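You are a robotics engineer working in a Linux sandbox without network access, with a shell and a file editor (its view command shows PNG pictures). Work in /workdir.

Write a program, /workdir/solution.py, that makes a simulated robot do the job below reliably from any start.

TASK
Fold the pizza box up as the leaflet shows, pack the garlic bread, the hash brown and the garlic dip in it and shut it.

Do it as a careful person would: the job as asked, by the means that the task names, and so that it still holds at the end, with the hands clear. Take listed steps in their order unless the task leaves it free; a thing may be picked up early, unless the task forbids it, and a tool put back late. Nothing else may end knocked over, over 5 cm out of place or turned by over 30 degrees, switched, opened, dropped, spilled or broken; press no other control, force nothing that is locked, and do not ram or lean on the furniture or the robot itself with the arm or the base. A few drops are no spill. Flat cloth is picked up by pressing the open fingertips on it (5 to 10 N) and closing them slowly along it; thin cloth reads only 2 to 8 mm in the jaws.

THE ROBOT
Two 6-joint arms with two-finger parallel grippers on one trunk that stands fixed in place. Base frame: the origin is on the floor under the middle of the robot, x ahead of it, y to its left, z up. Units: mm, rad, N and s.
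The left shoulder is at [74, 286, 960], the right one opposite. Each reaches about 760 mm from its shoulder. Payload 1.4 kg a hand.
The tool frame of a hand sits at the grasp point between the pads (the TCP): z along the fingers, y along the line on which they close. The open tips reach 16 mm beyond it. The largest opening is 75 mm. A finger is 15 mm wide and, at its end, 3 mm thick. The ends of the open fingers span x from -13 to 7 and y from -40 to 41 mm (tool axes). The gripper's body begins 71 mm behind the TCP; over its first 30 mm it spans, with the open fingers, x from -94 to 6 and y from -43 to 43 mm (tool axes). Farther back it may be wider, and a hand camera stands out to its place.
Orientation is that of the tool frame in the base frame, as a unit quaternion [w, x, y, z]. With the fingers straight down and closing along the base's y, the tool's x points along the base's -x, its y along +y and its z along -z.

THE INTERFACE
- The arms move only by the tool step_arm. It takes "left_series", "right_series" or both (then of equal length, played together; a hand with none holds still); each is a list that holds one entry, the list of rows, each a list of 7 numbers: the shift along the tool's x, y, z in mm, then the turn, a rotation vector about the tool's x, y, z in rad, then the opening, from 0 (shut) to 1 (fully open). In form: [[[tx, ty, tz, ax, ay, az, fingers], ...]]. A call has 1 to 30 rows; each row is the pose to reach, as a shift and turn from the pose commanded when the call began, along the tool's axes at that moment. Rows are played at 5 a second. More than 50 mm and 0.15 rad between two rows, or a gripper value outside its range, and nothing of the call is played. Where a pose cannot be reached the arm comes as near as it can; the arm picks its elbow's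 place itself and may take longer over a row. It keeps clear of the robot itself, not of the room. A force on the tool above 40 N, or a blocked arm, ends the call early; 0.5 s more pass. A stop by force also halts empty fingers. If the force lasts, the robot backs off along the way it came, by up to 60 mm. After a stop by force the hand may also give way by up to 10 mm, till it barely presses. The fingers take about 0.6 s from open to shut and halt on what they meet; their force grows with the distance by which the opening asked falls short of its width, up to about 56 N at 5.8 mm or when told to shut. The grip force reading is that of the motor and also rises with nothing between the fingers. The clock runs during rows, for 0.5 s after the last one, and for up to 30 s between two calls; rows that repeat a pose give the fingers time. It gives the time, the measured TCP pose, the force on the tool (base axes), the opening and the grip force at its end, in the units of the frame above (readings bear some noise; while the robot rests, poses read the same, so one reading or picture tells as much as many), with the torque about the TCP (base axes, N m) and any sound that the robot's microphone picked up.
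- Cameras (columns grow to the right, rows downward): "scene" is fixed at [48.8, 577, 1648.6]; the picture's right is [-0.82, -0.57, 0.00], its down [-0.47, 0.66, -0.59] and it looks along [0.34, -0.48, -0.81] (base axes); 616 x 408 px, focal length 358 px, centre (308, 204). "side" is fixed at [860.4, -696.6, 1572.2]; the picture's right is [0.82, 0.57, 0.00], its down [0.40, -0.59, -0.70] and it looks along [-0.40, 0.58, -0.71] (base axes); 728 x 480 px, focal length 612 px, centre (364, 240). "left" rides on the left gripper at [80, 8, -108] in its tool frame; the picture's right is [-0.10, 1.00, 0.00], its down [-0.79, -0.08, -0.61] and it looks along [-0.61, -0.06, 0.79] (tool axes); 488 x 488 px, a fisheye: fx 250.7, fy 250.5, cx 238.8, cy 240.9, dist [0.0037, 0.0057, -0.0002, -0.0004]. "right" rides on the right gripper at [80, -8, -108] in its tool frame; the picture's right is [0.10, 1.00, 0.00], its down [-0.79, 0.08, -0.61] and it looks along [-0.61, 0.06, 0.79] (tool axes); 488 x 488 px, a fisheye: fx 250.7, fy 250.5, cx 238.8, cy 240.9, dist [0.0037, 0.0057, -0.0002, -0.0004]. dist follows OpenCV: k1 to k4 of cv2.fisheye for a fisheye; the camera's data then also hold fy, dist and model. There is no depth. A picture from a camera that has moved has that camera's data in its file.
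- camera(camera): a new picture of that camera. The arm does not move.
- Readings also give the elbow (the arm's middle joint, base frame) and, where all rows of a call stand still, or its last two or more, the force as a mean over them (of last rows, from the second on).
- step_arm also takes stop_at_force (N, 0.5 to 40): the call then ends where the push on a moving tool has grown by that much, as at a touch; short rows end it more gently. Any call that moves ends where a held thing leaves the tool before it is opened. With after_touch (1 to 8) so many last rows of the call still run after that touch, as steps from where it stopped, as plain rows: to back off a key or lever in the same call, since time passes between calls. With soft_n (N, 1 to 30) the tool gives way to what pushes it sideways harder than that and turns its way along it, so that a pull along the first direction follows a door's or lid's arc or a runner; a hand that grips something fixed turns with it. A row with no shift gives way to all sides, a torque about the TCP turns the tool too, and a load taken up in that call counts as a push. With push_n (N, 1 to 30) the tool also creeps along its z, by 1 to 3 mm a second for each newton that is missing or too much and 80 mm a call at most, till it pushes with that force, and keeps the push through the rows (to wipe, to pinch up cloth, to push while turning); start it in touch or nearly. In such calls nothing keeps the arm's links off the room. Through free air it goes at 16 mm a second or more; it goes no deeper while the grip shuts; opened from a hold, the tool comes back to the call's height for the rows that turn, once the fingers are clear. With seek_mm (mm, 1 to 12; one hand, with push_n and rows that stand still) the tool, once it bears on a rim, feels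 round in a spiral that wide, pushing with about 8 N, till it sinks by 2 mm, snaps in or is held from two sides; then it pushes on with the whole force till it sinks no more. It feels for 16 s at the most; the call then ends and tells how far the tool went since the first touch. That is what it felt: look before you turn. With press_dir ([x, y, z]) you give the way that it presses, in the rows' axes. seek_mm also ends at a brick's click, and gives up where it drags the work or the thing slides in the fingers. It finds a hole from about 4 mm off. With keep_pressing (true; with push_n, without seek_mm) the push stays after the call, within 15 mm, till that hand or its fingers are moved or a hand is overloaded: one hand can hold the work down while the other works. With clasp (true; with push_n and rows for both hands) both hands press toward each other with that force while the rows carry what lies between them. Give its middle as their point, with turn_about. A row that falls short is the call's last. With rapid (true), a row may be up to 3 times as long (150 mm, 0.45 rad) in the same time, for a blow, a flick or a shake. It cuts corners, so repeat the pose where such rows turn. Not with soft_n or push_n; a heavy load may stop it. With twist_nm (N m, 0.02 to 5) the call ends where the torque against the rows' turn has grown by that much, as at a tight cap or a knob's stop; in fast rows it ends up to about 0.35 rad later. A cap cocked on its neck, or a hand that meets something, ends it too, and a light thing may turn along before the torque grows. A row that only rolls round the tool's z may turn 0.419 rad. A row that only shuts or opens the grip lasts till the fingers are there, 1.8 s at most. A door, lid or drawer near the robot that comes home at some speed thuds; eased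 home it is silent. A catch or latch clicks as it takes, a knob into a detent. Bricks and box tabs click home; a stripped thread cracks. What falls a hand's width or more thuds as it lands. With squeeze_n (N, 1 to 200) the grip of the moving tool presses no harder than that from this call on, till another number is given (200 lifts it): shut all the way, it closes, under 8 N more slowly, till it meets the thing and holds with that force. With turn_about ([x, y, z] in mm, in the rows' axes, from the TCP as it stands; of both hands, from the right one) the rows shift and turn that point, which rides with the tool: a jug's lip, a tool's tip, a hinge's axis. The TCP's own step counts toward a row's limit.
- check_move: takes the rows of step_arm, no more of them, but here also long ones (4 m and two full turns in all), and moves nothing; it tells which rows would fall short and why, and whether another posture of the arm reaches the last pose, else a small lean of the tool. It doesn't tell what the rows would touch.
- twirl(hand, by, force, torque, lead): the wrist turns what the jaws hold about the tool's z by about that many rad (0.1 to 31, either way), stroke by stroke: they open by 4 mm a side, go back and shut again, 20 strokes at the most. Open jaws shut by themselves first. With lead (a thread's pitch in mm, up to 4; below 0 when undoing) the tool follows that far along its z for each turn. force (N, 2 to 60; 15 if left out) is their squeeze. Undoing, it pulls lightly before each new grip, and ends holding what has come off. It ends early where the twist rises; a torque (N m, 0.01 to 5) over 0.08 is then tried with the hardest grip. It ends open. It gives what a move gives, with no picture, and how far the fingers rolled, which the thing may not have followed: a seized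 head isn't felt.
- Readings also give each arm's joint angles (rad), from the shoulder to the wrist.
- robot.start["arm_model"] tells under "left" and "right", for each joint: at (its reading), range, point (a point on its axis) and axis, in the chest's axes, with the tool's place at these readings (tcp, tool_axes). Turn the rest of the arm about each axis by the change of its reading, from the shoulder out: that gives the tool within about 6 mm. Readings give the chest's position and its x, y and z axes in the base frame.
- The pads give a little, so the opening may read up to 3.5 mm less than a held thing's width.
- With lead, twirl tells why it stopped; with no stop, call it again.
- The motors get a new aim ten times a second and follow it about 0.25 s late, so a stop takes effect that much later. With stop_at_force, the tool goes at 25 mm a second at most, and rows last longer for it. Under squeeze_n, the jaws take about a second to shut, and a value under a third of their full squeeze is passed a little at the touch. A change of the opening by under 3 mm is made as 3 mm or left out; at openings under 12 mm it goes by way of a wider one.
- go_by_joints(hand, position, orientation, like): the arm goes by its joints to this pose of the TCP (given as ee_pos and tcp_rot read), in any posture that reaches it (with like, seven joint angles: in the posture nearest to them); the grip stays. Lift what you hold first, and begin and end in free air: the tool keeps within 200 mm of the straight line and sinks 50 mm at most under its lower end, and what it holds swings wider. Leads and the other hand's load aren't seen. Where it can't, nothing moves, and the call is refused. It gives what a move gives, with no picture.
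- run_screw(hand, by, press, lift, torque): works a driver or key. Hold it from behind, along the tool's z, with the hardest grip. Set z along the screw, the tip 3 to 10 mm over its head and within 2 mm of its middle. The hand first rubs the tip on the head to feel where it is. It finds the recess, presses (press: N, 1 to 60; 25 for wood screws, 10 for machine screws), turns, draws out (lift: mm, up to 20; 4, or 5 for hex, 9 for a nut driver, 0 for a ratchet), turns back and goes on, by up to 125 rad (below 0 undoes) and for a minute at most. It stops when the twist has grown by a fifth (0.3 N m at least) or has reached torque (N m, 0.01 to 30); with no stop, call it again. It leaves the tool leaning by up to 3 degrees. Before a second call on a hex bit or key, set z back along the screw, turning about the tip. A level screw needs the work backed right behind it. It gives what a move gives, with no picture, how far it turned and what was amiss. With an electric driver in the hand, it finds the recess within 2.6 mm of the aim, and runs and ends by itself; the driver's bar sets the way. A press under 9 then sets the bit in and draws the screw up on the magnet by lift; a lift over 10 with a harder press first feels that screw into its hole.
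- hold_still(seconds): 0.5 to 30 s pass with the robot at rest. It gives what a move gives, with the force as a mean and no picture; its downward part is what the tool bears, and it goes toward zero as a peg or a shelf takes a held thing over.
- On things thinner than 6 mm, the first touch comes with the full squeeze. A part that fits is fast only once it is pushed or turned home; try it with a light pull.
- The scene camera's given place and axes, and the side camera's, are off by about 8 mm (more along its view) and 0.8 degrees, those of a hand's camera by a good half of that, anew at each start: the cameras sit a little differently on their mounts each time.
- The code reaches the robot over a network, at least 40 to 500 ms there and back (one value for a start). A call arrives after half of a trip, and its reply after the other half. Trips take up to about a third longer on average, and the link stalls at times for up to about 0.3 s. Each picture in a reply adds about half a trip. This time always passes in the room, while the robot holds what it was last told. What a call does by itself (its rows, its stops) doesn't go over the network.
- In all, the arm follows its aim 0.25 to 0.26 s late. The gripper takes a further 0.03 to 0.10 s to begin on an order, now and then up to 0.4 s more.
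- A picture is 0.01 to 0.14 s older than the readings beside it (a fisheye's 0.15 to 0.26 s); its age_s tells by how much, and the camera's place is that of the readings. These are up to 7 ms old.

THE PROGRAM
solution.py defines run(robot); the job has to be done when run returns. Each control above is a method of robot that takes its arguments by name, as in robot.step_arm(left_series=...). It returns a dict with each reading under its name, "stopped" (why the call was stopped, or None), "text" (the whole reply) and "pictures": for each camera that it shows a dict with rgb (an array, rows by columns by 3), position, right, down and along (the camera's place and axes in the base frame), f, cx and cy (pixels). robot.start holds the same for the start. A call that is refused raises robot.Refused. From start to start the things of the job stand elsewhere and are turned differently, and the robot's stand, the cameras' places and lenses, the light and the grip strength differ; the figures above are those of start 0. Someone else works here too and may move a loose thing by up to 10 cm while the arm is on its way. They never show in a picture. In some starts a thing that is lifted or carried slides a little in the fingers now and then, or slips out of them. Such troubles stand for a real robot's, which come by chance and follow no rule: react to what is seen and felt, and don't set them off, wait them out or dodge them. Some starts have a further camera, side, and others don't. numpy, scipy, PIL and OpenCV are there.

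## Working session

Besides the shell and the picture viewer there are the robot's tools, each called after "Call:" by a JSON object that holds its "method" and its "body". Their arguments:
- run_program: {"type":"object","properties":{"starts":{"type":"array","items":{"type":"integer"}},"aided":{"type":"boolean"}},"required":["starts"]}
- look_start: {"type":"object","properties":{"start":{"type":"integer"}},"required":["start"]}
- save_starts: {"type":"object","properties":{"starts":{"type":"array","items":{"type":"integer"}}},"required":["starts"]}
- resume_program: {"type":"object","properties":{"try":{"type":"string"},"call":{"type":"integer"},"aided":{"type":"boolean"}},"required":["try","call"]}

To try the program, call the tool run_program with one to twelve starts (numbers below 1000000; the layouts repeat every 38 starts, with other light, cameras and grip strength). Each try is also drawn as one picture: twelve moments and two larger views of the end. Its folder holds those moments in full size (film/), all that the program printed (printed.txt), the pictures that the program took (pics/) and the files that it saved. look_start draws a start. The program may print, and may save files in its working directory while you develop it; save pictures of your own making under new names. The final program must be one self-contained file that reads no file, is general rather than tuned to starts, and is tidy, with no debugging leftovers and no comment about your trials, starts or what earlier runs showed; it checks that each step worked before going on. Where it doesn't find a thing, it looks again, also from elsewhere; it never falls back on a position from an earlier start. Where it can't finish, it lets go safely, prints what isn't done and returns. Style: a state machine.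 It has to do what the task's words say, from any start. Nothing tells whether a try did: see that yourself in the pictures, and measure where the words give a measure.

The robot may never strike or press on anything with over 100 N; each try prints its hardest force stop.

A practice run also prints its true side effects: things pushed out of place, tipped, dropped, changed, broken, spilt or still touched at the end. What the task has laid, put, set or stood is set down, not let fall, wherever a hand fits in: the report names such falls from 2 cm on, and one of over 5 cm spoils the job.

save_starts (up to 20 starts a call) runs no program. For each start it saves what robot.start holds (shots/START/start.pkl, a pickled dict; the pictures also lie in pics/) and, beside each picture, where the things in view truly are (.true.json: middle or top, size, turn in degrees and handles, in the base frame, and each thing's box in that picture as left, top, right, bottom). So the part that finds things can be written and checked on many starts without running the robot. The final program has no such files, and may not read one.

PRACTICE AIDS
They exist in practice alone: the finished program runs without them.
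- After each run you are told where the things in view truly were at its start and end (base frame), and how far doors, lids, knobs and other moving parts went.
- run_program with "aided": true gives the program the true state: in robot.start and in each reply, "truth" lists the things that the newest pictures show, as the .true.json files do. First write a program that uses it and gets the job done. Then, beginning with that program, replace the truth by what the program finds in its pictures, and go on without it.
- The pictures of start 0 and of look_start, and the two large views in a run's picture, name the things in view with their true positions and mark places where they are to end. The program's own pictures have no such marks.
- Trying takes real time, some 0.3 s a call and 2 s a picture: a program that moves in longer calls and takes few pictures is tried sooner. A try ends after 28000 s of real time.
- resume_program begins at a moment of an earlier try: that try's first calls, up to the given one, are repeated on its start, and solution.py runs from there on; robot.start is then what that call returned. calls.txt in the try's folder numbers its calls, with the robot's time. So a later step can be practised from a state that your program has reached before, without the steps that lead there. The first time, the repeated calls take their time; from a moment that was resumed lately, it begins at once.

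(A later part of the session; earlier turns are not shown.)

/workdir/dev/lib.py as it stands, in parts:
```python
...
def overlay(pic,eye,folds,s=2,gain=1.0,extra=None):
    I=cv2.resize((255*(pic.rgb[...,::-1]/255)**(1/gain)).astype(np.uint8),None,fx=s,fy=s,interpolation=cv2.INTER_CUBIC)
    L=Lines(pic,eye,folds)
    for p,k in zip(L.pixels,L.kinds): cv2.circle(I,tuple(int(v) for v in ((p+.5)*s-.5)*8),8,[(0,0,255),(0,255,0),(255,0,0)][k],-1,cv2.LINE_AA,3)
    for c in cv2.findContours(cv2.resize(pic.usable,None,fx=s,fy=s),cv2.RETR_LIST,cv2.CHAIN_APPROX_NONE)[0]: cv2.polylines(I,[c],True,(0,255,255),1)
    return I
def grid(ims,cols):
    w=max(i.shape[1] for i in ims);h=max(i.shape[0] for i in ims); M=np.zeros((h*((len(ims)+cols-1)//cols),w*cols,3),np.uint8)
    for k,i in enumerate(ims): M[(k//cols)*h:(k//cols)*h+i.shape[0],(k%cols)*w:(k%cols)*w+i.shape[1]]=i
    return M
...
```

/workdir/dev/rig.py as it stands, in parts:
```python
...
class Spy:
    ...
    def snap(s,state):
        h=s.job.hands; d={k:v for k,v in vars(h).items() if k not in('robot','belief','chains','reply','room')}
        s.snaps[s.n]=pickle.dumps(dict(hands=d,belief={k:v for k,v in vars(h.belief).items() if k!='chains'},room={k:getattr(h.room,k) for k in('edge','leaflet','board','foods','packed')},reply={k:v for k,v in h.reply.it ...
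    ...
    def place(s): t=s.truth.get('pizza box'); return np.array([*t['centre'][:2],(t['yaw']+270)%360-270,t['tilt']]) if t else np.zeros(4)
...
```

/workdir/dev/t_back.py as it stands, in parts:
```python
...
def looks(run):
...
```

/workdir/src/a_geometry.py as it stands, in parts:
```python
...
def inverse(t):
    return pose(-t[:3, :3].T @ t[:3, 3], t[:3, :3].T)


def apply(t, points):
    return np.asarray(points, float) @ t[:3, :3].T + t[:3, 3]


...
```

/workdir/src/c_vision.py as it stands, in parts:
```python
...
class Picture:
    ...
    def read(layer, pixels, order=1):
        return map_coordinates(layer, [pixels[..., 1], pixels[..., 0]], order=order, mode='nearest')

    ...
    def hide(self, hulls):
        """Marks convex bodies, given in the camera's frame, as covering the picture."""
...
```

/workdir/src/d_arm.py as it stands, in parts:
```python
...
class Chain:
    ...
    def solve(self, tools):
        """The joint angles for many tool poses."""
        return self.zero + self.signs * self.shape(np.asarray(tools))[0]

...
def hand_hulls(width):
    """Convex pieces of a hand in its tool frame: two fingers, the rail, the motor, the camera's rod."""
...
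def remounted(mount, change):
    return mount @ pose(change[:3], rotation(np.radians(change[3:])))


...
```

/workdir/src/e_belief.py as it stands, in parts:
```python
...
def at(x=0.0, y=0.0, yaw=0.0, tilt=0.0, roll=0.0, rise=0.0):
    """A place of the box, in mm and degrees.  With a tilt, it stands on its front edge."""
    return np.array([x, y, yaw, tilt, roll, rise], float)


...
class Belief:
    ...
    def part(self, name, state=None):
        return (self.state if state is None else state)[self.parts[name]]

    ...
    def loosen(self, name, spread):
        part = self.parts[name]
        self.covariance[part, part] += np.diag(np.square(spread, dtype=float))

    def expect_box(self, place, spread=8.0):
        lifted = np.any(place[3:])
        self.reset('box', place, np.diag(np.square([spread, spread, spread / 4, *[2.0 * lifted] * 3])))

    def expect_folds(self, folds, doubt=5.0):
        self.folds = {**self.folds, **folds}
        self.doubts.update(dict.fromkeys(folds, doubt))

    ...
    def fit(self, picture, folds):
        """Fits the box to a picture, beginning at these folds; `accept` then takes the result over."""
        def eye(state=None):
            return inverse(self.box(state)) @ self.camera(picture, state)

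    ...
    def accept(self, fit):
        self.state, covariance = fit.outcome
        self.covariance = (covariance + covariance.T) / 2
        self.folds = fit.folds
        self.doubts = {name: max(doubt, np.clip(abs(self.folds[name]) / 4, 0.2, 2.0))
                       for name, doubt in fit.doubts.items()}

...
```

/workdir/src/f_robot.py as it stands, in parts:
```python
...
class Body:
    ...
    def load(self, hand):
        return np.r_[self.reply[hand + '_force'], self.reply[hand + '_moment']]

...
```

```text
truly, at the start (base frame, mm): pizza box middle [411.0, 174.0, 741.0], turned -16.0 degrees; garlic bread middle [358.0, -179.0, 760.0], turned 38.0 degrees; pizza box inside top [411.0, 176.0, 743.0], turned -16.0 degrees; hash brown middle [399.0, -260.0, 759.0], turned 28.0 degrees; garlic dip middle [462.0, -318.0, 764.0], turned 46.0 degrees; order board middle [405.0, -250.0, 745.0], turned 34.0 degrees; pizza box left front ear middle [254.0, 80.0, 741.0], turned to -0.0 degrees (shut 90.0, open 0.0); pizza box left side middle [290.0, 208.0, 741.0], turned to 0.0 degrees (shut 90.0, open 0.0); pizza box front wall middle [376.0, 48.0, 741.0], turned to -0.0 degrees (shut 90.0, open 0.0); pizza box wall top middle [368.0, 22.0, 741.0], turned to 0.0 degrees (shut 90.0, open 0.0); pizza box inner wall middle [361.0, -4.0, 741.0], turned to 0.0 degrees (shut 90.0, open 0.0); pizza box right front ear middle [496.0, 13.0, 741.0], turned to -0.0 degrees (shut 90.0, open 0.0); pizza box left back ear middle [325.0, 333.0, 741.0], turned to 0.0 degrees (shut 90.0, open 0.0); pizza box right side middle [532.0, 140.0, 741.0], turned to 0.0 degrees (shut 90.0, open 0.0); pizza box back wall middle [446.0, 300.0, 741.0], turned to -0.0 degrees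 (shut 90.0, open 0.0); pizza box right back ear middle [567.0, 266.0, 741.0], turned to 0.0 degrees (shut 90.0, open 0.0)
truly, at the end (base frame, mm): pizza box middle [370.0, 116.0, 741.0], turned -16.0 degrees; garlic bread middle [411.0, 100.0, 753.0], turned 73.0 degrees; pizza box inside top [370.0, 118.0, 743.0], turned -16.0 degrees; hash brown middle [342.0, 169.0, 752.0], turned 74.0 degrees; garlic dip middle [319.0, 89.0, 757.0], turned 140.0 degrees; order board middle [405.0, -250.0, 745.0], turned 34.0 degrees; pizza box left back ear middle [327.0, 237.0, 765.0], turned to 89.4 degrees (shut 90.0, open 0.0); pizza box back wall middle [400.0, 220.0, 766.0], turned to 87.5 degrees (shut 90.0, open 0.0); pizza box left lid wing middle [278.0, 148.0, 767.0], turned to 91.7 degrees (shut 90.0, open 0.0); pizza box left side middle [272.0, 145.0, 766.0], turned to 90.1 degrees (shut 90.0, open 0.0); pizza box right back ear middle [470.0, 195.0, 766.0], turned to 89.4 degrees (shut 90.0, open 0.0); pizza box lid middle [372.0, 123.0, 786.0], turned to 94.4 degrees (shut 90.0, open 0.0)
truly, parts that move: pizza box left front ear turns from 90 (shut) to 0 (open) degrees: -0 at the start, -0.6 to 149.3 on the way, 89.6 at the end; pizza box left side turns from 90 (shut) to 0 (open) degrees: 0 at the start, -0.1 to 134.5 on the way, 90.1 at the end; pizza box front wall turns from 90 (shut) to 0 (open) degrees: -0 at the start, -0 to 90.5 on the way, 89.4 at the end; pizza box wall top turns from 90 (shut) to 0 (open) degrees: 0 at the start, 0 to 97.6 on the way, 93.4 at the end; pizza box inner wall turns from 90 (shut) to 0 (open) degrees: 0 at the start, 0 to 110.6 on the way, 85.7 at the end; pizza box right front ear turns from 90 (shut) to 0 (open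) degrees: -0 at the start, -36.5 to 142.4 on the way, 89.6 at the end; pizza box left back ear turns from 90 (shut) to 0 (open) degrees: 0 at the start, -1.3 to 149.2 on the way, 89.4 at the end; pizza box right side turns from 90 (shut) to 0 (open) degrees: 0 at the start, -0.1 to 149.9 on the way, 89.8 at the end
fold the near side: the left hand does not hold the side- (opening 0 mm)
The box is folded, packed and shut.

start 2030: the program ran to its end; ended at 978 s after 328 calls; force stops 0; side effects: none; picture: runs/079_start2030/film.png
truly, at the start (base frame, mm): pizza box middle [412.0, 130.0, 741.0], turned -1.0 degrees; garlic bread middle [432.0, -213.0, 760.0], turned -21.0 degrees; pizza box inside top [412.0, 132.0, 743.0], turned -1.0 degrees; hash brown middle [385.0, -290.0, 759.0], turned -31.0 degrees; garlic dip middle [368.0, -374.0, 764.0], turned -13.0 degrees; order board middle [396.0, -290.0, 745.0], turned -25.0 degrees; pizza box inner wall middle [407.0, -55.0, 741.0], turned to 0.0 degrees (shut 90.0, open 0.0); pizza box left side middle [286.0, 133.0, 741.0], turned to 0.0 degrees (shut 90.0, open 0.0); pizza box left front ear middle [283.0, 1.0, 741.0], turned to -0.0 degrees (shut 90.0, open 0.0); pizza box wall top middle [408.0, -28.0, 741.0], turned to 0.0 degrees (shut 90.0, open 0.0); pizza box front wall middle [409.0, -1.0, 741.0], turned to -0.0 degrees (shut 90.0, open 0.0); pizza box left back ear middle [290.0, 263.0, 741.0], turned to 0.0 degrees (shut 90.0, open 0.0); pizza box right front ear middle [534.0, -5.0, 741.0], turned to -0.0 degrees (shut 90.0, open 0.0); pizza box back wall middle [415.0, 261.0, 741.0], turned to -0.0 degrees (shut 90.0, open 0.0); pizza box right side middle [538.0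, 127.0, 741.0], turned to 0.0 degrees (shut 90.0, open 0.0); pizza box left lid wing middle [302.0, 392.0, 741.0], turned to 0.0 degrees (shut 90.0, open 0.0)
truly, at the end (base frame, mm): pizza box middle [370.0, 122.0, 741.0], turned -16.0 degrees; garlic bread middle [412.0, 113.0, 753.0], turned 73.0 degrees; pizza box inside top [370.0, 124.0, 743.0], turned -16.0 degrees; hash brown middle [340.0, 179.0, 752.0], turned 75.0 degrees; garlic dip middle [317.0, 93.0, 757.0], turned 82.0 degrees; order board middle [396.0, -290.0, 745.0], turned -25.0 degrees; pizza box left back ear middle [326.0, 242.0, 765.0], turned to 89.4 degrees (shut 90.0, open 0.0); pizza box back wall middle [399.0, 226.0, 766.0], turned to 87.5 degrees (shut 90.0, open 0.0); pizza box left lid wing middle [278.0, 153.0, 767.0], turned to 91.6 degrees (shut 90.0, open 0.0); pizza box left side middle [272.0, 150.0, 766.0], turned to 89.9 degrees (shut 90.0, open 0.0); pizza box right back ear middle [470.0, 202.0, 766.0], turned to 89.4 degrees (shut 90.0, open 0.0); pizza box lid middle [371.0, 129.0, 786.0], turned to 94.4 degrees (shut 90.0, open 0.0)
truly, parts that move: pizza box inner wall turns from 90 (shut) to 0 (open) degrees: 0 at the start, 0 to 111.1 on the way, 86.6 at the end; pizza box left side turns from 90 (shut) to 0 (open) degrees: 0 at the start, -0.1 to 133.4 on the way, 89.9 at the end; pizza box left front ear turns from 90 (shut) to 0 (open) degrees: -0 at the start, -0 to 149.1 on the way, 89.6 at the end; pizza box wall top turns from 90 (shut) to 0 (open) degrees: 0 at the start, 0 to 97.3 on the way, 92.6 at the end; pizza box front wall turns from 90 (shut) to 0 (open) degrees: -0 at the start, -1.8 to 90.5 on the way, 89.4 at the end; pizza box left back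 ear turns from 90 (shut) to 0 (open) degrees: 0 at the start, -0.2 to 148.7 on the way, 89.4 at the end; pizza box right front ear turns from 90 (shut) to 0 (open) degrees: -0 at the start, -26 to 148.6 on the way, 89.6 at the end; pizza box back wall turns from 90 (shut) to 0 (open) degrees: -0 at the start, -0.5 to 90 on the way, 87.5 at the end
The box is folded, packed and shut.

start 2036: the program ran to its end; ended at 1085 s after 326 calls; force stops 0; side effects: none; picture: runs/079_start2036/film.png
truly, at the start (base frame, mm): pizza box middle [367.0, 164.0, 741.0], turned 0.0 degrees; garlic bread middle [562.0, -291.0, 760.0], turned -123.0 degrees; pizza box inside top [367.0, 166.0, 743.0], turned 0.0 degrees; hash brown middle [496.0, -228.0, 759.0], turned -133.0 degrees; garlic dip middle [418.0, -193.0, 764.0], turned -115.0 degrees; pizza box left side middle [241.0, 165.0, 741.0], turned to 0.0 degrees (shut 90.0, open 0.0); pizza box front wall middle [366.0, 33.0, 741.0], turned to -0.0 degrees (shut 90.0, open 0.0); pizza box left front ear middle [241.0, 32.0, 741.0], turned to -0.0 degrees (shut 90.0, open 0.0); pizza box wall top middle [366.0, 6.0, 741.0], turned to 0.0 degrees (shut 90.0, open 0.0); pizza box inner wall middle [366.0, -21.0, 741.0], turned to 0.0 degrees (shut 90.0, open 0.0); pizza box back wall middle [368.0, 295.0, 741.0], turned to -0.0 degrees (shut 90.0, open 0.0); pizza box left back ear middle [242.0, 295.0, 741.0], turned to 0.0 degrees (shut 90.0, open 0.0); pizza box right side middle [493.0, 163.0, 741.0], turned to 0.0 degrees (shut 90.0, open 0.0); pizza box right front ear middle [492.0, 31.0, 741.0], turned to -0.0 degrees (shut 90.0, open 0.0); pizza box right back ear middle [493.0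, 293.0, 741.0], turned to 0.0 degrees (shut 90.0, open 0.0); pizza box leaflet middle [654.0, 183.0, 873.0], turned -81.0 degrees
truly, at the end (base frame, mm): pizza box middle [373.0, 116.0, 741.0], turned -15.0 degrees; garlic bread middle [415.0, 111.0, 753.0], turned -105.0 degrees; pizza box inside top [373.0, 118.0, 743.0], turned -15.0 degrees; hash brown middle [342.0, 172.0, 752.0], turned -104.0 degrees; garlic dip middle [319.0, 91.0, 757.0], turned -21.0 degrees; pizza box left back ear middle [327.0, 235.0, 765.0], turned to 89.4 degrees (shut 90.0, open 0.0); order board middle [494.0, -239.0, 745.0], turned -127.0 degrees; pizza box back wall middle [400.0, 221.0, 766.0], turned to 87.5 degrees (shut 90.0, open 0.0); pizza box left lid wing middle [281.0, 145.0, 767.0], turned to 91.0 degrees (shut 90.0, open 0.0); pizza box left side middle [275.0, 142.0, 766.0], turned to 90.1 degrees (shut 90.0, open 0.0); pizza box right back ear middle [471.0, 198.0, 766.0], turned to 89.4 degrees (shut 90.0, open 0.0); pizza box lid middle [375.0, 123.0, 786.0], turned to 94.4 degrees (shut 90.0, open 0.0)
truly, parts that move: pizza box left side turns from 90 (shut) to 0 (open) degrees: 0 at the start, -0.1 to 133.6 on the way, 90.1 at the end; pizza box front wall turns from 90 (shut) to 0 (open) degrees: -0 at the start, -2.1 to 90.5 on the way, 89.4 at the end; pizza box left front ear turns from 90 (shut) to 0 (open) degrees: -0 at the start, -0 to 148.9 on the way, 89.6 at the end; pizza box wall top turns from 90 (shut) to 0 (open) degrees: 0 at the start, 0 to 101.8 on the way, 93.3 at the end; pizza box inner wall turns from 90 (shut) to 0 (open) degrees: 0 at the start, -0.4 to 110.3 on the way, 85.9 at the end; pizza box back wall turns from 90 (shut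) to 0 (open) degrees: -0 at the start, -0.5 to 89.9 on the way, 87.5 at the end; pizza box left back ear turns from 90 (shut) to 0 (open) degrees: 0 at the start, -0.5 to 149.6 on the way, 89.4 at the end; pizza box right side turns from 90 (shut) to 0 (open) degrees: 0 at the start, -0.1 to 149.8 on the way, 89.7 at the end
The box is folded, packed and shut.

start 2037: the program ran to its end; ended at 989 s after 349 calls; force stops 0; side effects: none; picture: runs/079_start2037/film.png
truly, at the start (base frame, mm): pizza box middle [319.0, 46.0, 741.0], turned 13.0 degrees; garlic bread middle [369.0, -448.0, 760.0], turned -178.0 degrees; pizza box inside top [319.0, 48.0, 743.0], turned 13.0 degrees; hash brown middle [382.0, -358.0, 759.0], turned 172.0 degrees; garlic dip middle [364.0, -274.0, 764.0], turned -170.0 degrees; pizza box left side middle [197.0, 17.0, 741.0], turned to 0.0 degrees (shut 90.0, open 0.0); pizza box front wall middle [349.0, -81.0, 741.0], turned to -0.0 degrees (shut 90.0, open 0.0); pizza box left front ear middle [228.0, -112.0, 741.0], turned to -0.0 degrees (shut 90.0, open 0.0); pizza box wall top middle [356.0, -108.0, 741.0], turned to 0.0 degrees (shut 90.0, open 0.0); pizza box inner wall middle [362.0, -134.0, 741.0], turned to 0.0 degrees (shut 90.0, open 0.0); order board middle [372.0, -363.0, 745.0], turned 178.0 degrees; pizza box back wall middle [289.0, 173.0, 741.0], turned to 0.0 degrees (shut 90.0, open 0.0); pizza box left back ear middle [167.0, 144.0, 741.0], turned to 0.0 degrees (shut 90.0, open 0.0); pizza box right side middle [442.0, 75.0, 741.0], turned to 0.0 degrees (shut 90.0, open 0.0); pizza box right front ear middle [472.0, -54.0, 741.0], turned to 0.0 degrees (shut 90.0, open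 0.0); pizza box right back ear middle [412.0, 202.0, 741.0], turned to 0.0 degrees (shut 90.0, open 0.0)
truly, at the end (base frame, mm): pizza box middle [366.0, 117.0, 741.0], turned -16.0 degrees; garlic bread middle [409.0, 109.0, 753.0], turned -120.0 degrees; pizza box inside top [367.0, 119.0, 743.0], turned -16.0 degrees; hash brown middle [340.0, 171.0, 752.0], turned -107.0 degrees; garlic dip middle [316.0, 90.0, 757.0], turned -75.0 degrees; order board middle [372.0, -363.0, 745.0], turned 178.0 degrees; pizza box left back ear middle [324.0, 237.0, 765.0], turned to 89.4 degrees (shut 90.0, open 0.0); pizza box back wall middle [396.0, 221.0, 766.0], turned to 87.5 degrees (shut 90.0, open 0.0); pizza box left lid wing middle [275.0, 148.0, 767.0], turned to 91.2 degrees (shut 90.0, open 0.0); pizza box left side middle [269.0, 145.0, 766.0], turned to 90.0 degrees (shut 90.0, open 0.0); pizza box right back ear middle [467.0, 196.0, 765.0], turned to 89.4 degrees (shut 90.0, open 0.0); pizza box lid middle [368.0, 124.0, 786.0], turned to 94.3 degrees (shut 90.0, open 0.0)
truly, parts that move: pizza box left side turns from 90 (shut) to 0 (open) degrees: 0 at the start, -0.1 to 134.4 on the way, 90 at the end; pizza box front wall turns from 90 (shut) to 0 (open) degrees: -0 at the start, -1.9 to 90.5 on the way, 89.4 at the end; pizza box left front ear turns from 90 (shut) to 0 (open) degrees: -0 at the start, -0 to 148.9 on the way, 89.6 at the end; pizza box wall top turns from 90 (shut) to 0 (open) degrees: 0 at the start, 0 to 97.8 on the way, 93.4 at the end; pizza box inner wall turns from 90 (shut) to 0 (open) degrees: 0 at the start, 0 to 111 on the way, 85.7 at the end; pizza box back wall turns from 90 (shut) to 0 (open) degrees: 0 at the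 start, -0.6 to 89.6 on the way, 87.5 at the end; pizza box left back ear turns from 90 (shut) to 0 (open) degrees: 0 at the start, -0.6 to 148.3 on the way, 89.4 at the end; pizza box right side turns from 90 (shut) to 0 (open) degrees: 0 at the start, -0.1 to 149.5 on the way, 90.1 at the end
The box is folded, packed and shut.

start 2040: the program ran to its end; ended at 1015 s after 357 calls; force stops 0; side effects: none; picture: runs/079_start2040/film.png
truly, at the start (base frame, mm): pizza box middle [482.0, 139.0, 741.0], turned -24.0 degrees; garlic bread middle [511.0, -353.0, 760.0], turned -172.0 degrees; pizza box inside top [482.0, 140.0, 743.0], turned -24.0 degrees; hash brown middle [515.0, -262.0, 759.0], turned 178.0 degrees; garlic dip middle [490.0, -181.0, 764.0], turned -164.0 degrees; pizza box left front ear middle [313.0, 68.0, 741.0], turned to 0.0 degrees (shut 90.0, open 0.0); pizza box left side middle [367.0, 189.0, 741.0], turned to 0.0 degrees (shut 90.0, open 0.0); pizza box front wall middle [429.0, 19.0, 741.0], turned to -0.0 degrees (shut 90.0, open 0.0); pizza box wall top middle [418.0, -6.0, 741.0], turned to 0.0 degrees (shut 90.0, open 0.0); pizza box inner wall middle [407.0, -31.0, 741.0], turned to 0.0 degrees (shut 90.0, open 0.0); pizza box left back ear middle [420.0, 308.0, 741.0], turned to 0.0 degrees (shut 90.0, open 0.0); pizza box back wall middle [535.0, 258.0, 741.0], turned to -0.0 degrees (shut 90.0, open 0.0); pizza box right front ear middle [543.0, -33.0, 741.0], turned to -0.0 degrees (shut 90.0, open 0.0); pizza box right side middle [597.0, 88.0, 741.0], turned to 0.0 degrees (shut 90.0, open 0.0); order board middle [506.0, -268.0, 745.0], turned -176.0 degrees; pizza box right back ear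 middle [649.0, 207.0, 741.0], turned to 0.0 degrees (shut 90.0, open 0.0)
truly, at the end (base frame, mm): pizza box middle [363.0, 140.0, 741.0], turned -8.0 degrees; garlic bread middle [405.0, 134.0, 753.0], turned -99.0 degrees; pizza box inside top [363.0, 142.0, 743.0], turned -8.0 degrees; hash brown middle [328.0, 189.0, 752.0], turned -99.0 degrees; garlic dip middle [317.0, 107.0, 757.0], turned -63.0 degrees; pizza box left back ear middle [303.0, 253.0, 766.0], turned to 89.4 degrees (shut 90.0, open 0.0); pizza box back wall middle [378.0, 247.0, 766.0], turned to 87.4 degrees (shut 90.0, open 0.0); order board middle [506.0, -268.0, 745.0], turned -176.0 degrees; pizza box right back ear middle [451.0, 233.0, 766.0], turned to 89.4 degrees (shut 90.0, open 0.0); pizza box left lid wing middle [268.0, 158.0, 769.0], turned to 92.2 degrees (shut 90.0, open 0.0); pizza box left side middle [262.0, 155.0, 766.0], turned to 89.7 degrees (shut 90.0, open 0.0); pizza box lid middle [364.0, 147.0, 788.0], turned to 93.6 degrees (shut 90.0, open 0.0)
truly, parts that move: pizza box left front ear turns from 90 (shut) to 0 (open) degrees: 0 at the start, 0 to 149.3 on the way, 89.6 at the end; pizza box left side turns from 90 (shut) to 0 (open) degrees: 0 at the start, 0 to 130.7 on the way, 89.7 at the end; pizza box front wall turns from 90 (shut) to 0 (open) degrees: -0 at the start, -2.2 to 90.5 on the way, 89.4 at the end; pizza box wall top turns from 90 (shut) to 0 (open) degrees: 0 at the start, 0 to 97.1 on the way, 93 at the end; pizza box inner wall turns from 90 (shut) to 0 (open) degrees: 0 at the start, 0 to 110.4 on the way, 86.1 at the end; pizza box left back ear turns from 90 (shut) to 0 (open) degrees: 0 at the start, -0.2 to 148.5 on the way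, 89.4 at the end; pizza box back wall turns from 90 (shut) to 0 (open) degrees: -0 at the start, -0.6 to 89.7 on the way, 87.4 at the end; pizza box right front ear turns from 90 (shut) to 0 (open) degrees: -0 at the start, -32.8 to 149.1 on the way, 89.6 at the end
The box is folded, packed and shut.

start 2046: the program ran to its end; ended at 975 s after 347 calls; force stops 0; side effects: none; picture: runs/079_start2046/film.png
truly, at the start (base frame, mm): pizza box middle [401.0, 233.0, 741.0], turned 22.0 degrees; garlic bread middle [512.0, -63.0, 760.0], turned 17.0 degrees; pizza box inside top [401.0, 234.0, 743.0], turned 22.0 degrees; hash brown middle [523.0, -153.0, 759.0], turned 7.0 degrees; garlic dip middle [561.0, -229.0, 764.0], turned 25.0 degrees; pizza box left side middle [285.0, 185.0, 741.0], turned to 0.0 degrees (shut 90.0, open 0.0); pizza box left front ear middle [335.0, 63.0, 741.0], turned to -0.0 degrees (shut 90.0, open 0.0); pizza box front wall middle [451.0, 112.0, 741.0], turned to -0.0 degrees (shut 90.0, open 0.0); pizza box left back ear middle [236.0, 306.0, 741.0], turned to 0.0 degrees (shut 90.0, open 0.0); pizza box wall top middle [461.0, 86.0, 741.0], turned to 0.0 degrees (shut 90.0, open 0.0); pizza box inner wall middle [471.0, 61.0, 741.0], turned to 0.0 degrees (shut 90.0, open 0.0); pizza box back wall middle [352.0, 354.0, 741.0], turned to 0.0 degrees (shut 90.0, open 0.0); pizza box right side middle [518.0, 280.0, 741.0], turned to 0.0 degrees (shut 90.0, open 0.0); pizza box right front ear middle [567.0, 158.0, 741.0], turned to 0.0 degrees (shut 90.0, open 0.0); pizza box left lid wing middle [196.0, 429.0, 741.0], turned to 0.0 degrees (shut 90.0, open 0.0); pizza box right back ear middle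 [468.0, 401.0, 741.0], turned to 0.0 degrees (shut 90.0, open 0.0)
truly, at the end (base frame, mm): pizza box middle [383.0, 151.0, 741.0], turned -9.0 degrees; garlic bread middle [425.0, 146.0, 753.0], turned 66.0 degrees; pizza box inside top [383.0, 153.0, 743.0], turned -9.0 degrees; hash brown middle [348.0, 202.0, 752.0], turned 80.0 degrees; garlic dip middle [335.0, 117.0, 757.0], turned 128.0 degrees; pizza box left back ear middle [325.0, 265.0, 766.0], turned to 89.4 degrees (shut 90.0, open 0.0); pizza box back wall middle [400.0, 257.0, 766.0], turned to 87.8 degrees (shut 90.0, open 0.0); pizza box left lid wing middle [288.0, 170.0, 767.0], turned to 91.5 degrees (shut 90.0, open 0.0); pizza box left side middle [283.0, 167.0, 766.0], turned to 89.7 degrees (shut 90.0, open 0.0); pizza box right back ear middle [473.0, 242.0, 765.0], turned to 89.5 degrees (shut 90.0, open 0.0); pizza box lid middle [384.0, 158.0, 786.0], turned to 94.1 degrees (shut 90.0, open 0.0)
truly, parts that move: pizza box left side turns from 90 (shut) to 0 (open) degrees: 0 at the start, -0.1 to 133.8 on the way, 89.7 at the end; pizza box left front ear turns from 90 (shut) to 0 (open) degrees: -0 at the start, -0 to 148.7 on the way, 89.6 at the end; pizza box front wall turns from 90 (shut) to 0 (open) degrees: -0 at the start, -2 to 90.5 on the way, 89.4 at the end; pizza box left back ear turns from 90 (shut) to 0 (open) degrees: 0 at the start, -0.5 to 148.2 on the way, 89.4 at the end; pizza box wall top turns from 90 (shut) to 0 (open) degrees: 0 at the start, 0 to 101.9 on the way, 93.2 at the end; pizza box inner wall turns from 90 (shut) to 0 (open) degrees: 0 at the start, -0.3 to 110.1 on the way, 85.9 at the end; pizza box back wall turns from 90 (shut) to 0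 (open) degrees: 0 at the start, -0.5 to 89.3 on the way, 87.8 at the end; pizza box right side turns from 90 (shut) to 0 (open) degrees: 0 at the start, -0.1 to 150.2 on the way, 90.1 at the end
The box is folded, packed and shut.
```

```bash
cd /workdir && cp -r src old/src_079 && for d in runs/079_start*; do echo -n "${d#*start} "; for st in 'fold the near back ear' 'raise the back wall' 'fold the second wing' 'fold the flap'; do awk -v s="== $st" 'index($0,s)==1{f=1} f&&/^   ->/{print; exit}' $d/log.txt | grep -o 'be-=[0-9-]*\|be+=[0-9-]*\|back=[0-9-]*\|lid=[0-9-]*\|w[+-]=[0-9]*\|flap=[0-9]*' | { case "$st" in *ear) grep be;; *wall) cat;; *) grep -v be;; esac; } | tr '\n' ' '; echo -n '| '; done; echo; done; grep -c '^== lift the' runs/079*/log.txt | cut -d/ -f2- | tr '\n' ' '; echo; grep -h ' NO ' runs/079*/log.txt | cut -c1-150
```

```text
1067 be-=88 be+=86 | be-=88 be+=86 back=30 | back=27 lid=-2 w-=91 w+=91 | back=27 lid=-2 flap=77 w-=91 w+=91 | 
2014 be-=88 be+=86 | be-=87 be+=86 back=30 | back=28 lid=-2 w-=91 w+=91 | back=28 flap=78 w-=91 w+=91 | 
2015 be-=87 be+=87 | be-=87 be+=87 back=29 | back=28 w-=92 w+=91 | back=28 flap=78 w-=92 w+=91 | 
2016 be-=88 be+=84 | be-=88 be+=84 back=30 | back=29 lid=-3 w-=91 w+=91 | back=28 flap=78 w-=91 w+=91 | 
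2018 be-=89 be+=84 | be-=88 be+=84 back=30 | back=28 lid=-2 w-=92 w+=91 | back=28 flap=77 w-=92 w+=91 | 
2020 be-=88 be+=85 | be-=88 be+=85 back=30 | back=30 w-=92 w+=92 | back=29 flap=78 w-=92 w+=92 | 
2029 be-=88 be+=85 | be-=88 be+=85 back=30 | back=29 w-=92 w+=92 | back=28 flap=78 w-=92 w+=92 | 
2030 be-=88 be+=85 | be-=88 be+=85 back=30 | back=29 w-=92 w+=92 | back=29 flap=78 w-=92 w+=92 | 
2036 be-=88 be+=84 | be-=88 be+=85 back=30 | back=29 w-=91 w+=91 | back=28 flap=78 w-=91 w+=91 | 
2037 be-=88 be+=86 | be-=87 be+=86 back=30 | back=30 lid=-2 w-=91 w+=91 | back=30 flap=77 w-=91 w+=91 | 
2040 be-=88 be+=85 | be-=87 be+=85 back=30 | back=29 w-=92 w+=92 | back=30 flap=77 w-=92 w+=92 | 
2046 be-=87 be+=86 | be-=87 be+=86 back=30 | back=32 w-=92 w+=90 | back=30 flap=77 w-=92 w+=90 | 
079_start1067/log.txt:2 079_start2014/log.txt:2 079_start2015/log.txt:3 079_start2016/log.txt:2 079_start2018/log.txt:4 079_start2020/log.txt:2 079_start2029/log.txt:3 079_start2030/log.txt:2 079_start2036/log.txt:2 079_start2037/log.txt:3 079_start2040/log.txt:2 079_start2046/log.txt:2 
   look @297 left NO 0.41 66 wide [-5.3 -5.3  0.6] 
   look @270 left NO 0.39 60 wide [-6.1 -7.1 -1.4] 
```

```bash
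cd /workdir && dev/lg 079_2014 survey 'lift the far ear'; echo ------; dev/lg 079_2029 'fold the near side' 'fold the far front ear'
```

```text
== survey #1 @0 t=0
   ->  box 433 95 11 0
   room 259.0 [678.  168.    9.3] [ 526.2 -266.4 -194.7] [ 1.7 -2. ] [ 0.7 -0.3] [0.3 0. ]
== lift the near ear #1 @41 t=79
   plan LiftEar 1 0  m10
   width ear 64.6 [-1.3  1.5 17.8] off [ 0.5 -4.2 -2.4]  box 433 94 11 0
   -> fe-=18 box 432 102 11 0
== start the near side #1 @50 t=106
   plan StartSide -1 64 (-60, 0) at [420. 450. -24.   0.] m8 62s
   plan StartSide -1 64 (-60, 0)  m8
   width side- 41.3 [-1.1 -0.2  0.4] off [0.9 0.5 0.3] fe-=18 box 412 447 -23 0
   FAIL the left arm stopped: stopped in row 9 (left hand): force at 40 N  | s-=42 fe-=12 box 395 450 -22 0
   -> s-=17 fe-=14 box 396 450 -21 0
== start the near side #2 @66 t=163
   plan StartSide 1 64 (-30, 0)  m9
   width side- 41.3 [-1.1  0.1  0.4] off [-1.1 -0.1  1.2] s-=17 fe-=13 box 395 450 -22 0
   width side- 41.3 [ 3.  -0.3  9. ] off [ 6.4  4.2 -3.5] s-=62 fe-=8 box 376 454 -21 1
   -> s-=34 fe-=14 box 395 453 -20 0
------
== fold the near side #1 @107 t=271
   plan FoldSide 1 44 136 (-55, 0)  m10
   look @110 left ok 0.55 69 wide [-2.4 -1.2 -0.5] fe- 48/22
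   width side- 0.0 [ 0.1  0.  -0.5] off [0.  0.5 0.3] s-=31 s+=89 fe-=22 fe+=-14 be+=-18 box 455 337 1 0
   FAIL the left hand does not hold the side- (opening 0 mm) | s-=31 s+=89 fe-=22 fe+=-14 be+=-18 box 455 337 1 0
   look @119 left ok 0.65 164 [-4.  -1.3 -0. ] fe- 48/22
   -> s-=31 s+=89 fe-=22 fe+=-14 be+=-18 box 455 337 1 0
== fold the near side #2 @119 t=301
   plan FoldSide 1 36 136 (-85, 0)  m10
   look @122 left ok 0.52 68 wide [-3.  -1.5 -0.3] fe- 48/22
   width side- 2.0 [-0.3  0.7  0.6] off [-0.1  6.8 -0. ] s-=64 s+=89 fe-=22 fe+=-13 be+=-18 box 462 337 1 1
   width side- 2.0 [-0.8  0.7  1.2] off [ 1.  -3.2 -1.1] s-=134 s+=89 fe+=-13 be+=-18 box 369 337 1 2
   -> s-=78 s+=89 fe-=10 fe+=-13 be+=-18 box 427 292 -3 0
```

```bash
cd /workdir && awk '/^== raise the back wall/{f=1} /^== fold the flap/{exit} f' runs/079_start1067/log.txt | cut -c1-170; cat > dev/shares.py <<'E'
import pickle,glob,sys,collections,numpy as np
S=collections.defaultdict(list)
for d in sorted(sum([glob.glob(f'/workdir/runs/{r}_start*/log.pkl') for r in sys.argv[1:]],[])):
    D=pickle.load(open(d,'rb')); st={e['n']:e['state'] for e in D['log']}
    for L in D['looks']: S[st.get(L['n'],'?'),L['camera']].append((round(L['share'],2),round(L['count']),d.split('/')[-2][9:],L['n']))
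for k,v in S.items():
    v.sort(); 
    if v[0][0]<0.52 or min(x[1] for x in v)<45: print(k,len(v),'med %.2f'%v[len(v)//2][0],'mincount',min(x[1] for x in v),*['%.2f/%d:%s@%d'%x for x in v[:3]])
E
python3 dev/shares.py 079 076
```

```text
== raise the back wall #1 @232 t=621
   plan RaiseBack 88 50 25 (30, -215, 15)  m10 
   look @235 left ok 0.69 74 [ 5.9 -5.  -0.8] 
   width floor 8.7 [-0.7  0.1 -0.7] off [-0.6 -0.8 -0.5] s-=91 s+=90 fe-=90 fe+=90 be-=88 be+=86 front=90 top=94 inner=86 box 415 160 -13 0
   width floor 8.8 [0.1 1.7 4.3] off [-2.9 -0.8 -0.5] s-=91 s+=90 fe-=90 fe+=90 be-=89 be+=89 front=90 top=93 inner=88 back=86 box 446 54 2 86
   look @241 left ok 0.63 78 [ 4.3 -6.5 -0.8] top 82/91 inner 97/88
   look @244 left ok 0.63 119 [ 4.5 -6.7 -0.9] top 81/91 inner 96/88
   -> s-=91 s+=90 fe-=90 fe+=90 be-=88 be+=86 front=89 top=91 inner=88 back=30 box 415 159 -13 0
== press the rim level #1 @244 t=651
   plan PressRim 1 8  m10 
   look @247 left ok 0.81 75 [ 5.2 -6.7 -0.7] top 81/91 inner 96/88
   look @253 left ok 0.68 70 [ 5.5 -6.3 -0.7] 
   -> s-=91 s+=90 fe-=90 fe+=90 be-=88 be+=86 front=90 top=95 inner=84 back=30 box 415 159 -13 0
== take the box up #1 @253 t=669
   plan TakeBox  m10 
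   look @256 left ok 0.66 120 [ 5.7 -6.2 -0.9] 
   width side wall 2.1 [-0.8  0.   0.1] off [-0.   1.5 -0.5] s-=91 s+=90 fe-=90 fe+=90 be-=88 be+=86 front=90 top=95 inner=84 back=30 box 415 159 -13 0
   -> s-=91 s+=90 fe-=90 fe+=90 be-=88 be+=86 front=90 top=95 inner=84 back=30 box 415 159 -13 0
== fold the first wing #1 @257 t=682
   plan FoldWing 157 10 at [ 400.  215. -213.   25.] m10 
   plan Carry 450 0  m10 
   plan FoldWing 157 10  m10 
   look @262 right ok 0.53 90 [ 5.3 -6.2 -0.2] 
   width wing- 1.8 [ 0.  -0.8  0.9] off [-1.5  0.1 -0.1] s-=90 s+=90 fe-=90 fe+=90 be-=88 be+=86 front=89 top=95 inner=84 back=30 box 398 225 -212 24
   width wing- 1.8 [-0.6  1.2 -0.8] off [-2.4  1.3  1.4] s-=90 s+=90 fe-=90 fe+=90 be-=88 be+=86 front=89 top=95 inner=84 back=29 flap=-6 w-=152 box 396 223 -210 24
   look @268 right ok 0.56 124 [ 5.2 -6.2 -1.3] 
   -> s-=90 s+=90 fe-=90 fe+=90 be-=88 be+=86 front=89 top=95 inner=84 back=29 w-=91 box 397 225 -211 24
== fold the second wing #1 @268 t=721
   plan FoldWing 157 10 at [ 415.  215. -197.   25.] m10 
   plan Carry 330 0  m10 
   plan FoldWing 157 10  m10 
   look @273 right ok 0.55 95 [ 6.1 -7.9 -1.5] 
   width wing+ 1.9 [-0.1  0.4  0.4] off [-1.4  0.5  1.4] s-=90 s+=90 fe-=90 fe+=90 be-=88 be+=86 front=89 top=95 inner=84 back=28 w-=91 box 412 226 -197 24
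   width wing+ 1.8 [ 2.2  1.9 -1.1] off [-2.6  1.2  2. ] s-=90 s+=90 fe-=90 fe+=90 be-=88 be+=86 front=89 top=95 inner=84 back=27 lid=-2 flap=-5 w-=91 w+=152 box 411 226 
   look @279 right ok 0.48 135 [ 5.5 -6.4 -1.1] 
   -> s-=90 s+=90 fe-=90 fe+=90 be-=88 be+=86 front=90 top=95 inner=84 back=27 lid=-2 w-=91 w+=91 box 412 224 -197 24
== put the box down #1 @279 t=762
   plan PutBox at [365. 145. -15.   0.] m10 
   plan Carry 470 0  m10 
   plan PutBox  m10 
   look @285 left ok 0.62 108 [ 4.9 -6.7 -1.3] 
   -> s-=91 s+=90 fe-=90 fe+=90 be-=88 be+=86 front=89 top=95 inner=84 back=27 lid=-2 w-=91 w+=91 box 364 153 -14 0
('start the near side', 'left') 92 med 0.74 mincount 40 0.58/40:428@65 0.59/42:443@65 0.60/66:2036@65
('fold the far side', 'left') 48 med 0.65 mincount 53 0.45/53:2036@99 0.49/73:2036@91 0.49/97:2029@99
('fold the near side', 'left') 56 med 0.65 mincount 60 0.44/60:2036@102 0.52/68:2029@122 0.52/74:437@96
('raise the front wall', 'right') 48 med 0.58 mincount 87 0.46/90:2046@166 0.46/91:1067@178 0.47/87:2018@182
('crease the rim', 'right') 48 med 0.59 mincount 69 0.43/122:2046@186 0.47/128:2018@202 0.48/128:428@168
('roll the front wall over', 'left') 46 med 0.64 mincount 69 0.50/81:2036@183 0.53/69:428@178 0.55/86:436@215
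('roll the front wall over', 'right') 48 med 0.62 mincount 71 0.46/76:2046@208 0.47/75:428@183 0.48/72:341@189
('raise the back wall', 'left') 62 med 0.64 mincount 56 0.51/97:2036@219 0.56/61:2036@216 0.56/70:2020@231
('fold the first wing', 'right') 48 med 0.60 mincount 66 0.43/72:2018@272 0.47/78:2020@252 0.47/85:428@236
('fold the second wing', 'right') 48 med 0.54 mincount 53 0.39/58:449@245 0.42/60:380@248 0.42/82:2016@256
('fold the flap', 'left') 80 med 0.60 mincount 61 0.39/61:2036@270 0.41/66:2029@297 0.42/75:437@267
('pack the hash brown', 'right') 24 med 0.55 mincount 39 0.40/39:412@297 0.45/46:380@289 0.46/46:2016@302
('pack the garlic dip', 'right') 24 med 0.55 mincount 78 0.44/89:449@310 0.49/93:341@298 0.49/95:428@293
('shut the lid', 'right') 51 med 0.65 mincount 113 0.51/126:436@343 0.52/127:428@300 0.54/129:380@306
('fold the flap', 'scene') 2 med 0.74 mincount 98 0.50/98:2029@298 0.74/218:2036@271
```

```bash
cd /workdir && cat > dev/t_1067.py <<'E'
exec(open('/workdir/dev/t_back.py').read().split("if __name__")[0])
D=pickle.load(open('/workdir/runs/079_start1067/log.pkl','rb')); snap=pickle.loads(D['snaps'][257]); mounts=snap['hands']['mounts']
mk=[m for st,L,m in looks('079_start1067') if L['n']==262][0]
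ims=[]
for name in ('306_right','311_right','307_scene'):
  for folds,dbt in (({'back':28,'lid':7},2),({'back':30,'lid':0},2),({'back':40,'lid':0},2)):
    h,p0=mk(); b=h.belief
    p=load(f'/workdir/runs/078_start1067/pics/{name}.png'); p.camera=name[4:]
    if p.camera=='right':
        p.angles=b.chains['right'].solve([p.eye@inverse(mounts['right'])])[0]
        into=inverse(remounted(mounts['right'],b.part('right'))); p.hide([apply(into,hull) for hull in hand_hulls(50)[:6]])
    b.expect_box(at(400,215,-213,20)+at(4,2,1)); b.expect_folds(folds,dbt); b.loosen('box',at(3,3,1))
    f=b.fit(p,b.folds); b.accept(f)
    print(name,folds,'share %.2f count %.0f score %.0f'%(f.share,f.count,f.score),b.place(),'%.1f %.1f'%(b.folds['back'],b.folds['lid']))
    if p.camera=='right': ims.append(overlay(p,f.eye,f.folds,1))
cv2.imwrite('/workdir/view/m.png',grid(ims,3))
E
python3 dev/t_1067.py 2>&1 | tail -12
```

```text
306_right {'back': 28, 'lid': 7} share 0.19 count 38 score -27 [ 412.1  233.8 -211.3   17.5    0.6    1.2] 27.6 6.6
306_right {'back': 30, 'lid': 0} share 0.09 count 18 score -46 [ 401.4  218.  -213.7   18.2    0.4   -0. ] 29.9 -0.1
306_right {'back': 40, 'lid': 0} share 0.20 count 31 score -20 [ 410.2  235.3 -212.6   18.8    1.     1.4] 39.7 -0.2
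311_right {'back': 28, 'lid': 7} share 0.11 count 24 score -43 [ 398.   210.1 -212.5   17.6    0.3   -0.9] 28.0 6.8
311_right {'back': 30, 'lid': 0} share 0.24 count 55 score -29 [ 399.5  210.3 -211.    12.7   -0.7   -0. ] 26.3 -2.8
311_right {'back': 40, 'lid': 0} share 0.10 count 14 score -31 [ 397.5  206.6 -212.1   17.1    0.    -0.6] 39.5 -0.5
307_scene {'back': 28, 'lid': 7} share 0.36 count 115 score -1 [ 411.3  207.9 -215.2   11.4    1.9    0.1] 24.5 3.8
307_scene {'back': 30, 'lid': 0} share 0.37 count 116 score 2 [ 411.2  207.6 -214.8   11.4    1.8   -0.2] 27.7 -1.9
307_scene {'back': 40, 'lid': 0} share 0.34 count 111 score -17 [ 412.2  210.  -216.7   11.4    1.6    0.3] 34.1 -4.7
```

View /workdir/view/m.png

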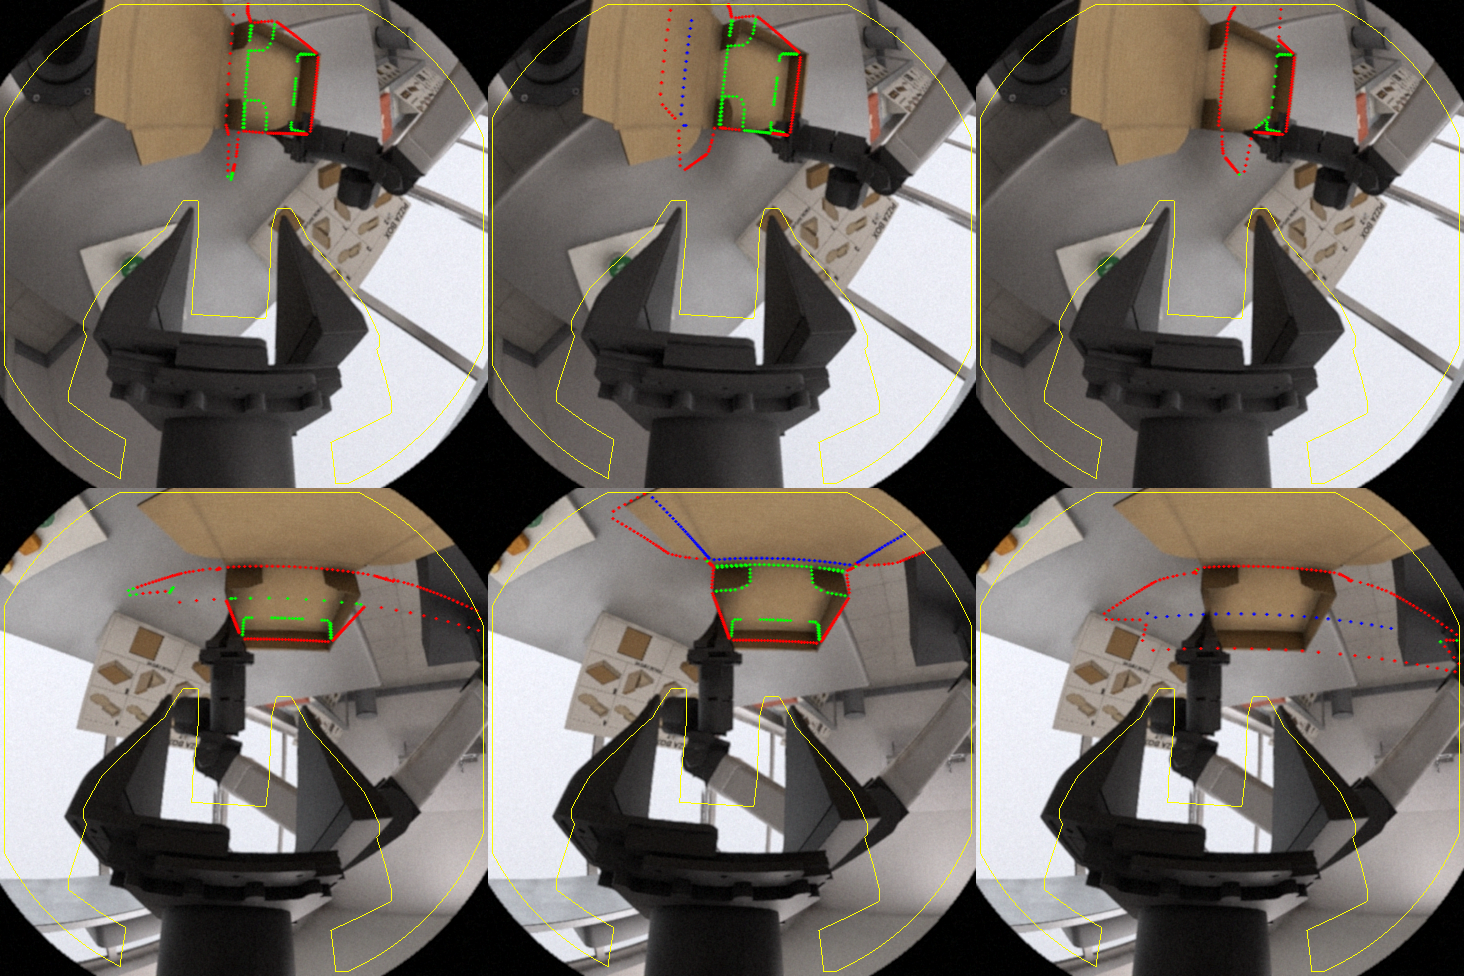

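```bash
cd /workdir && sed -i 's/at(400,215,-213,20)/at(400,215,-213,11)/; s/(({.back.:28,.lid.:7},2),({.back.:30,.lid.:0},2),({.back.:40,.lid.:0},2))/(({"back":37,"lid":7},2),({"back":30,"lid":0},2),({"back":27,"lid":7},6))/' dev/t_1067.py && python3 dev/t_1067.py 2>&1 | tail -12
```

```text
306_right {'back': 37, 'lid': 7} share 0.25 count 60 score -17 [ 407.3  227.2 -211.5    8.2   -1.1    0.9] 36.8 7.0
306_right {'back': 30, 'lid': 0} share 0.35 count 95 score 4 [ 408.   227.6 -212.3    7.1    0.2    3.1] 28.8 -0.2
306_right {'back': 27, 'lid': 7} share 0.32 count 74 score 1 [ 407.7  224.8 -212.7   11.     1.8    0.4] 21.0 2.2
311_right {'back': 37, 'lid': 7} share 0.34 count 68 score 2 [ 413.9  234.1 -211.9    8.4    0.2    0.9] 35.5 5.8
311_right {'back': 30, 'lid': 0} share 0.35 count 84 score 7 [ 407.4  220.9 -212.9    9.5    1.2    0.8] 28.0 -2.7
311_right {'back': 27, 'lid': 7} share 0.34 count 86 score 7 [ 409.5  221.9 -213.3   10.4    1.4    0.3] 22.9 1.4
307_scene {'back': 37, 'lid': 7} share 0.42 count 138 score 20 [ 411.3  207.7 -214.5    6.9    2.5    1.1] 30.8 2.1
307_scene {'back': 30, 'lid': 0} share 0.47 count 157 score 52 [ 409.5  208.  -213.3    7.6    1.6    1.2] 28.8 -1.2
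307_scene {'back': 27, 'lid': 7} share 0.50 count 159 score 59 [ 409.2  208.2 -213.1    8.     1.5    0.9] 26.0 1.4
```

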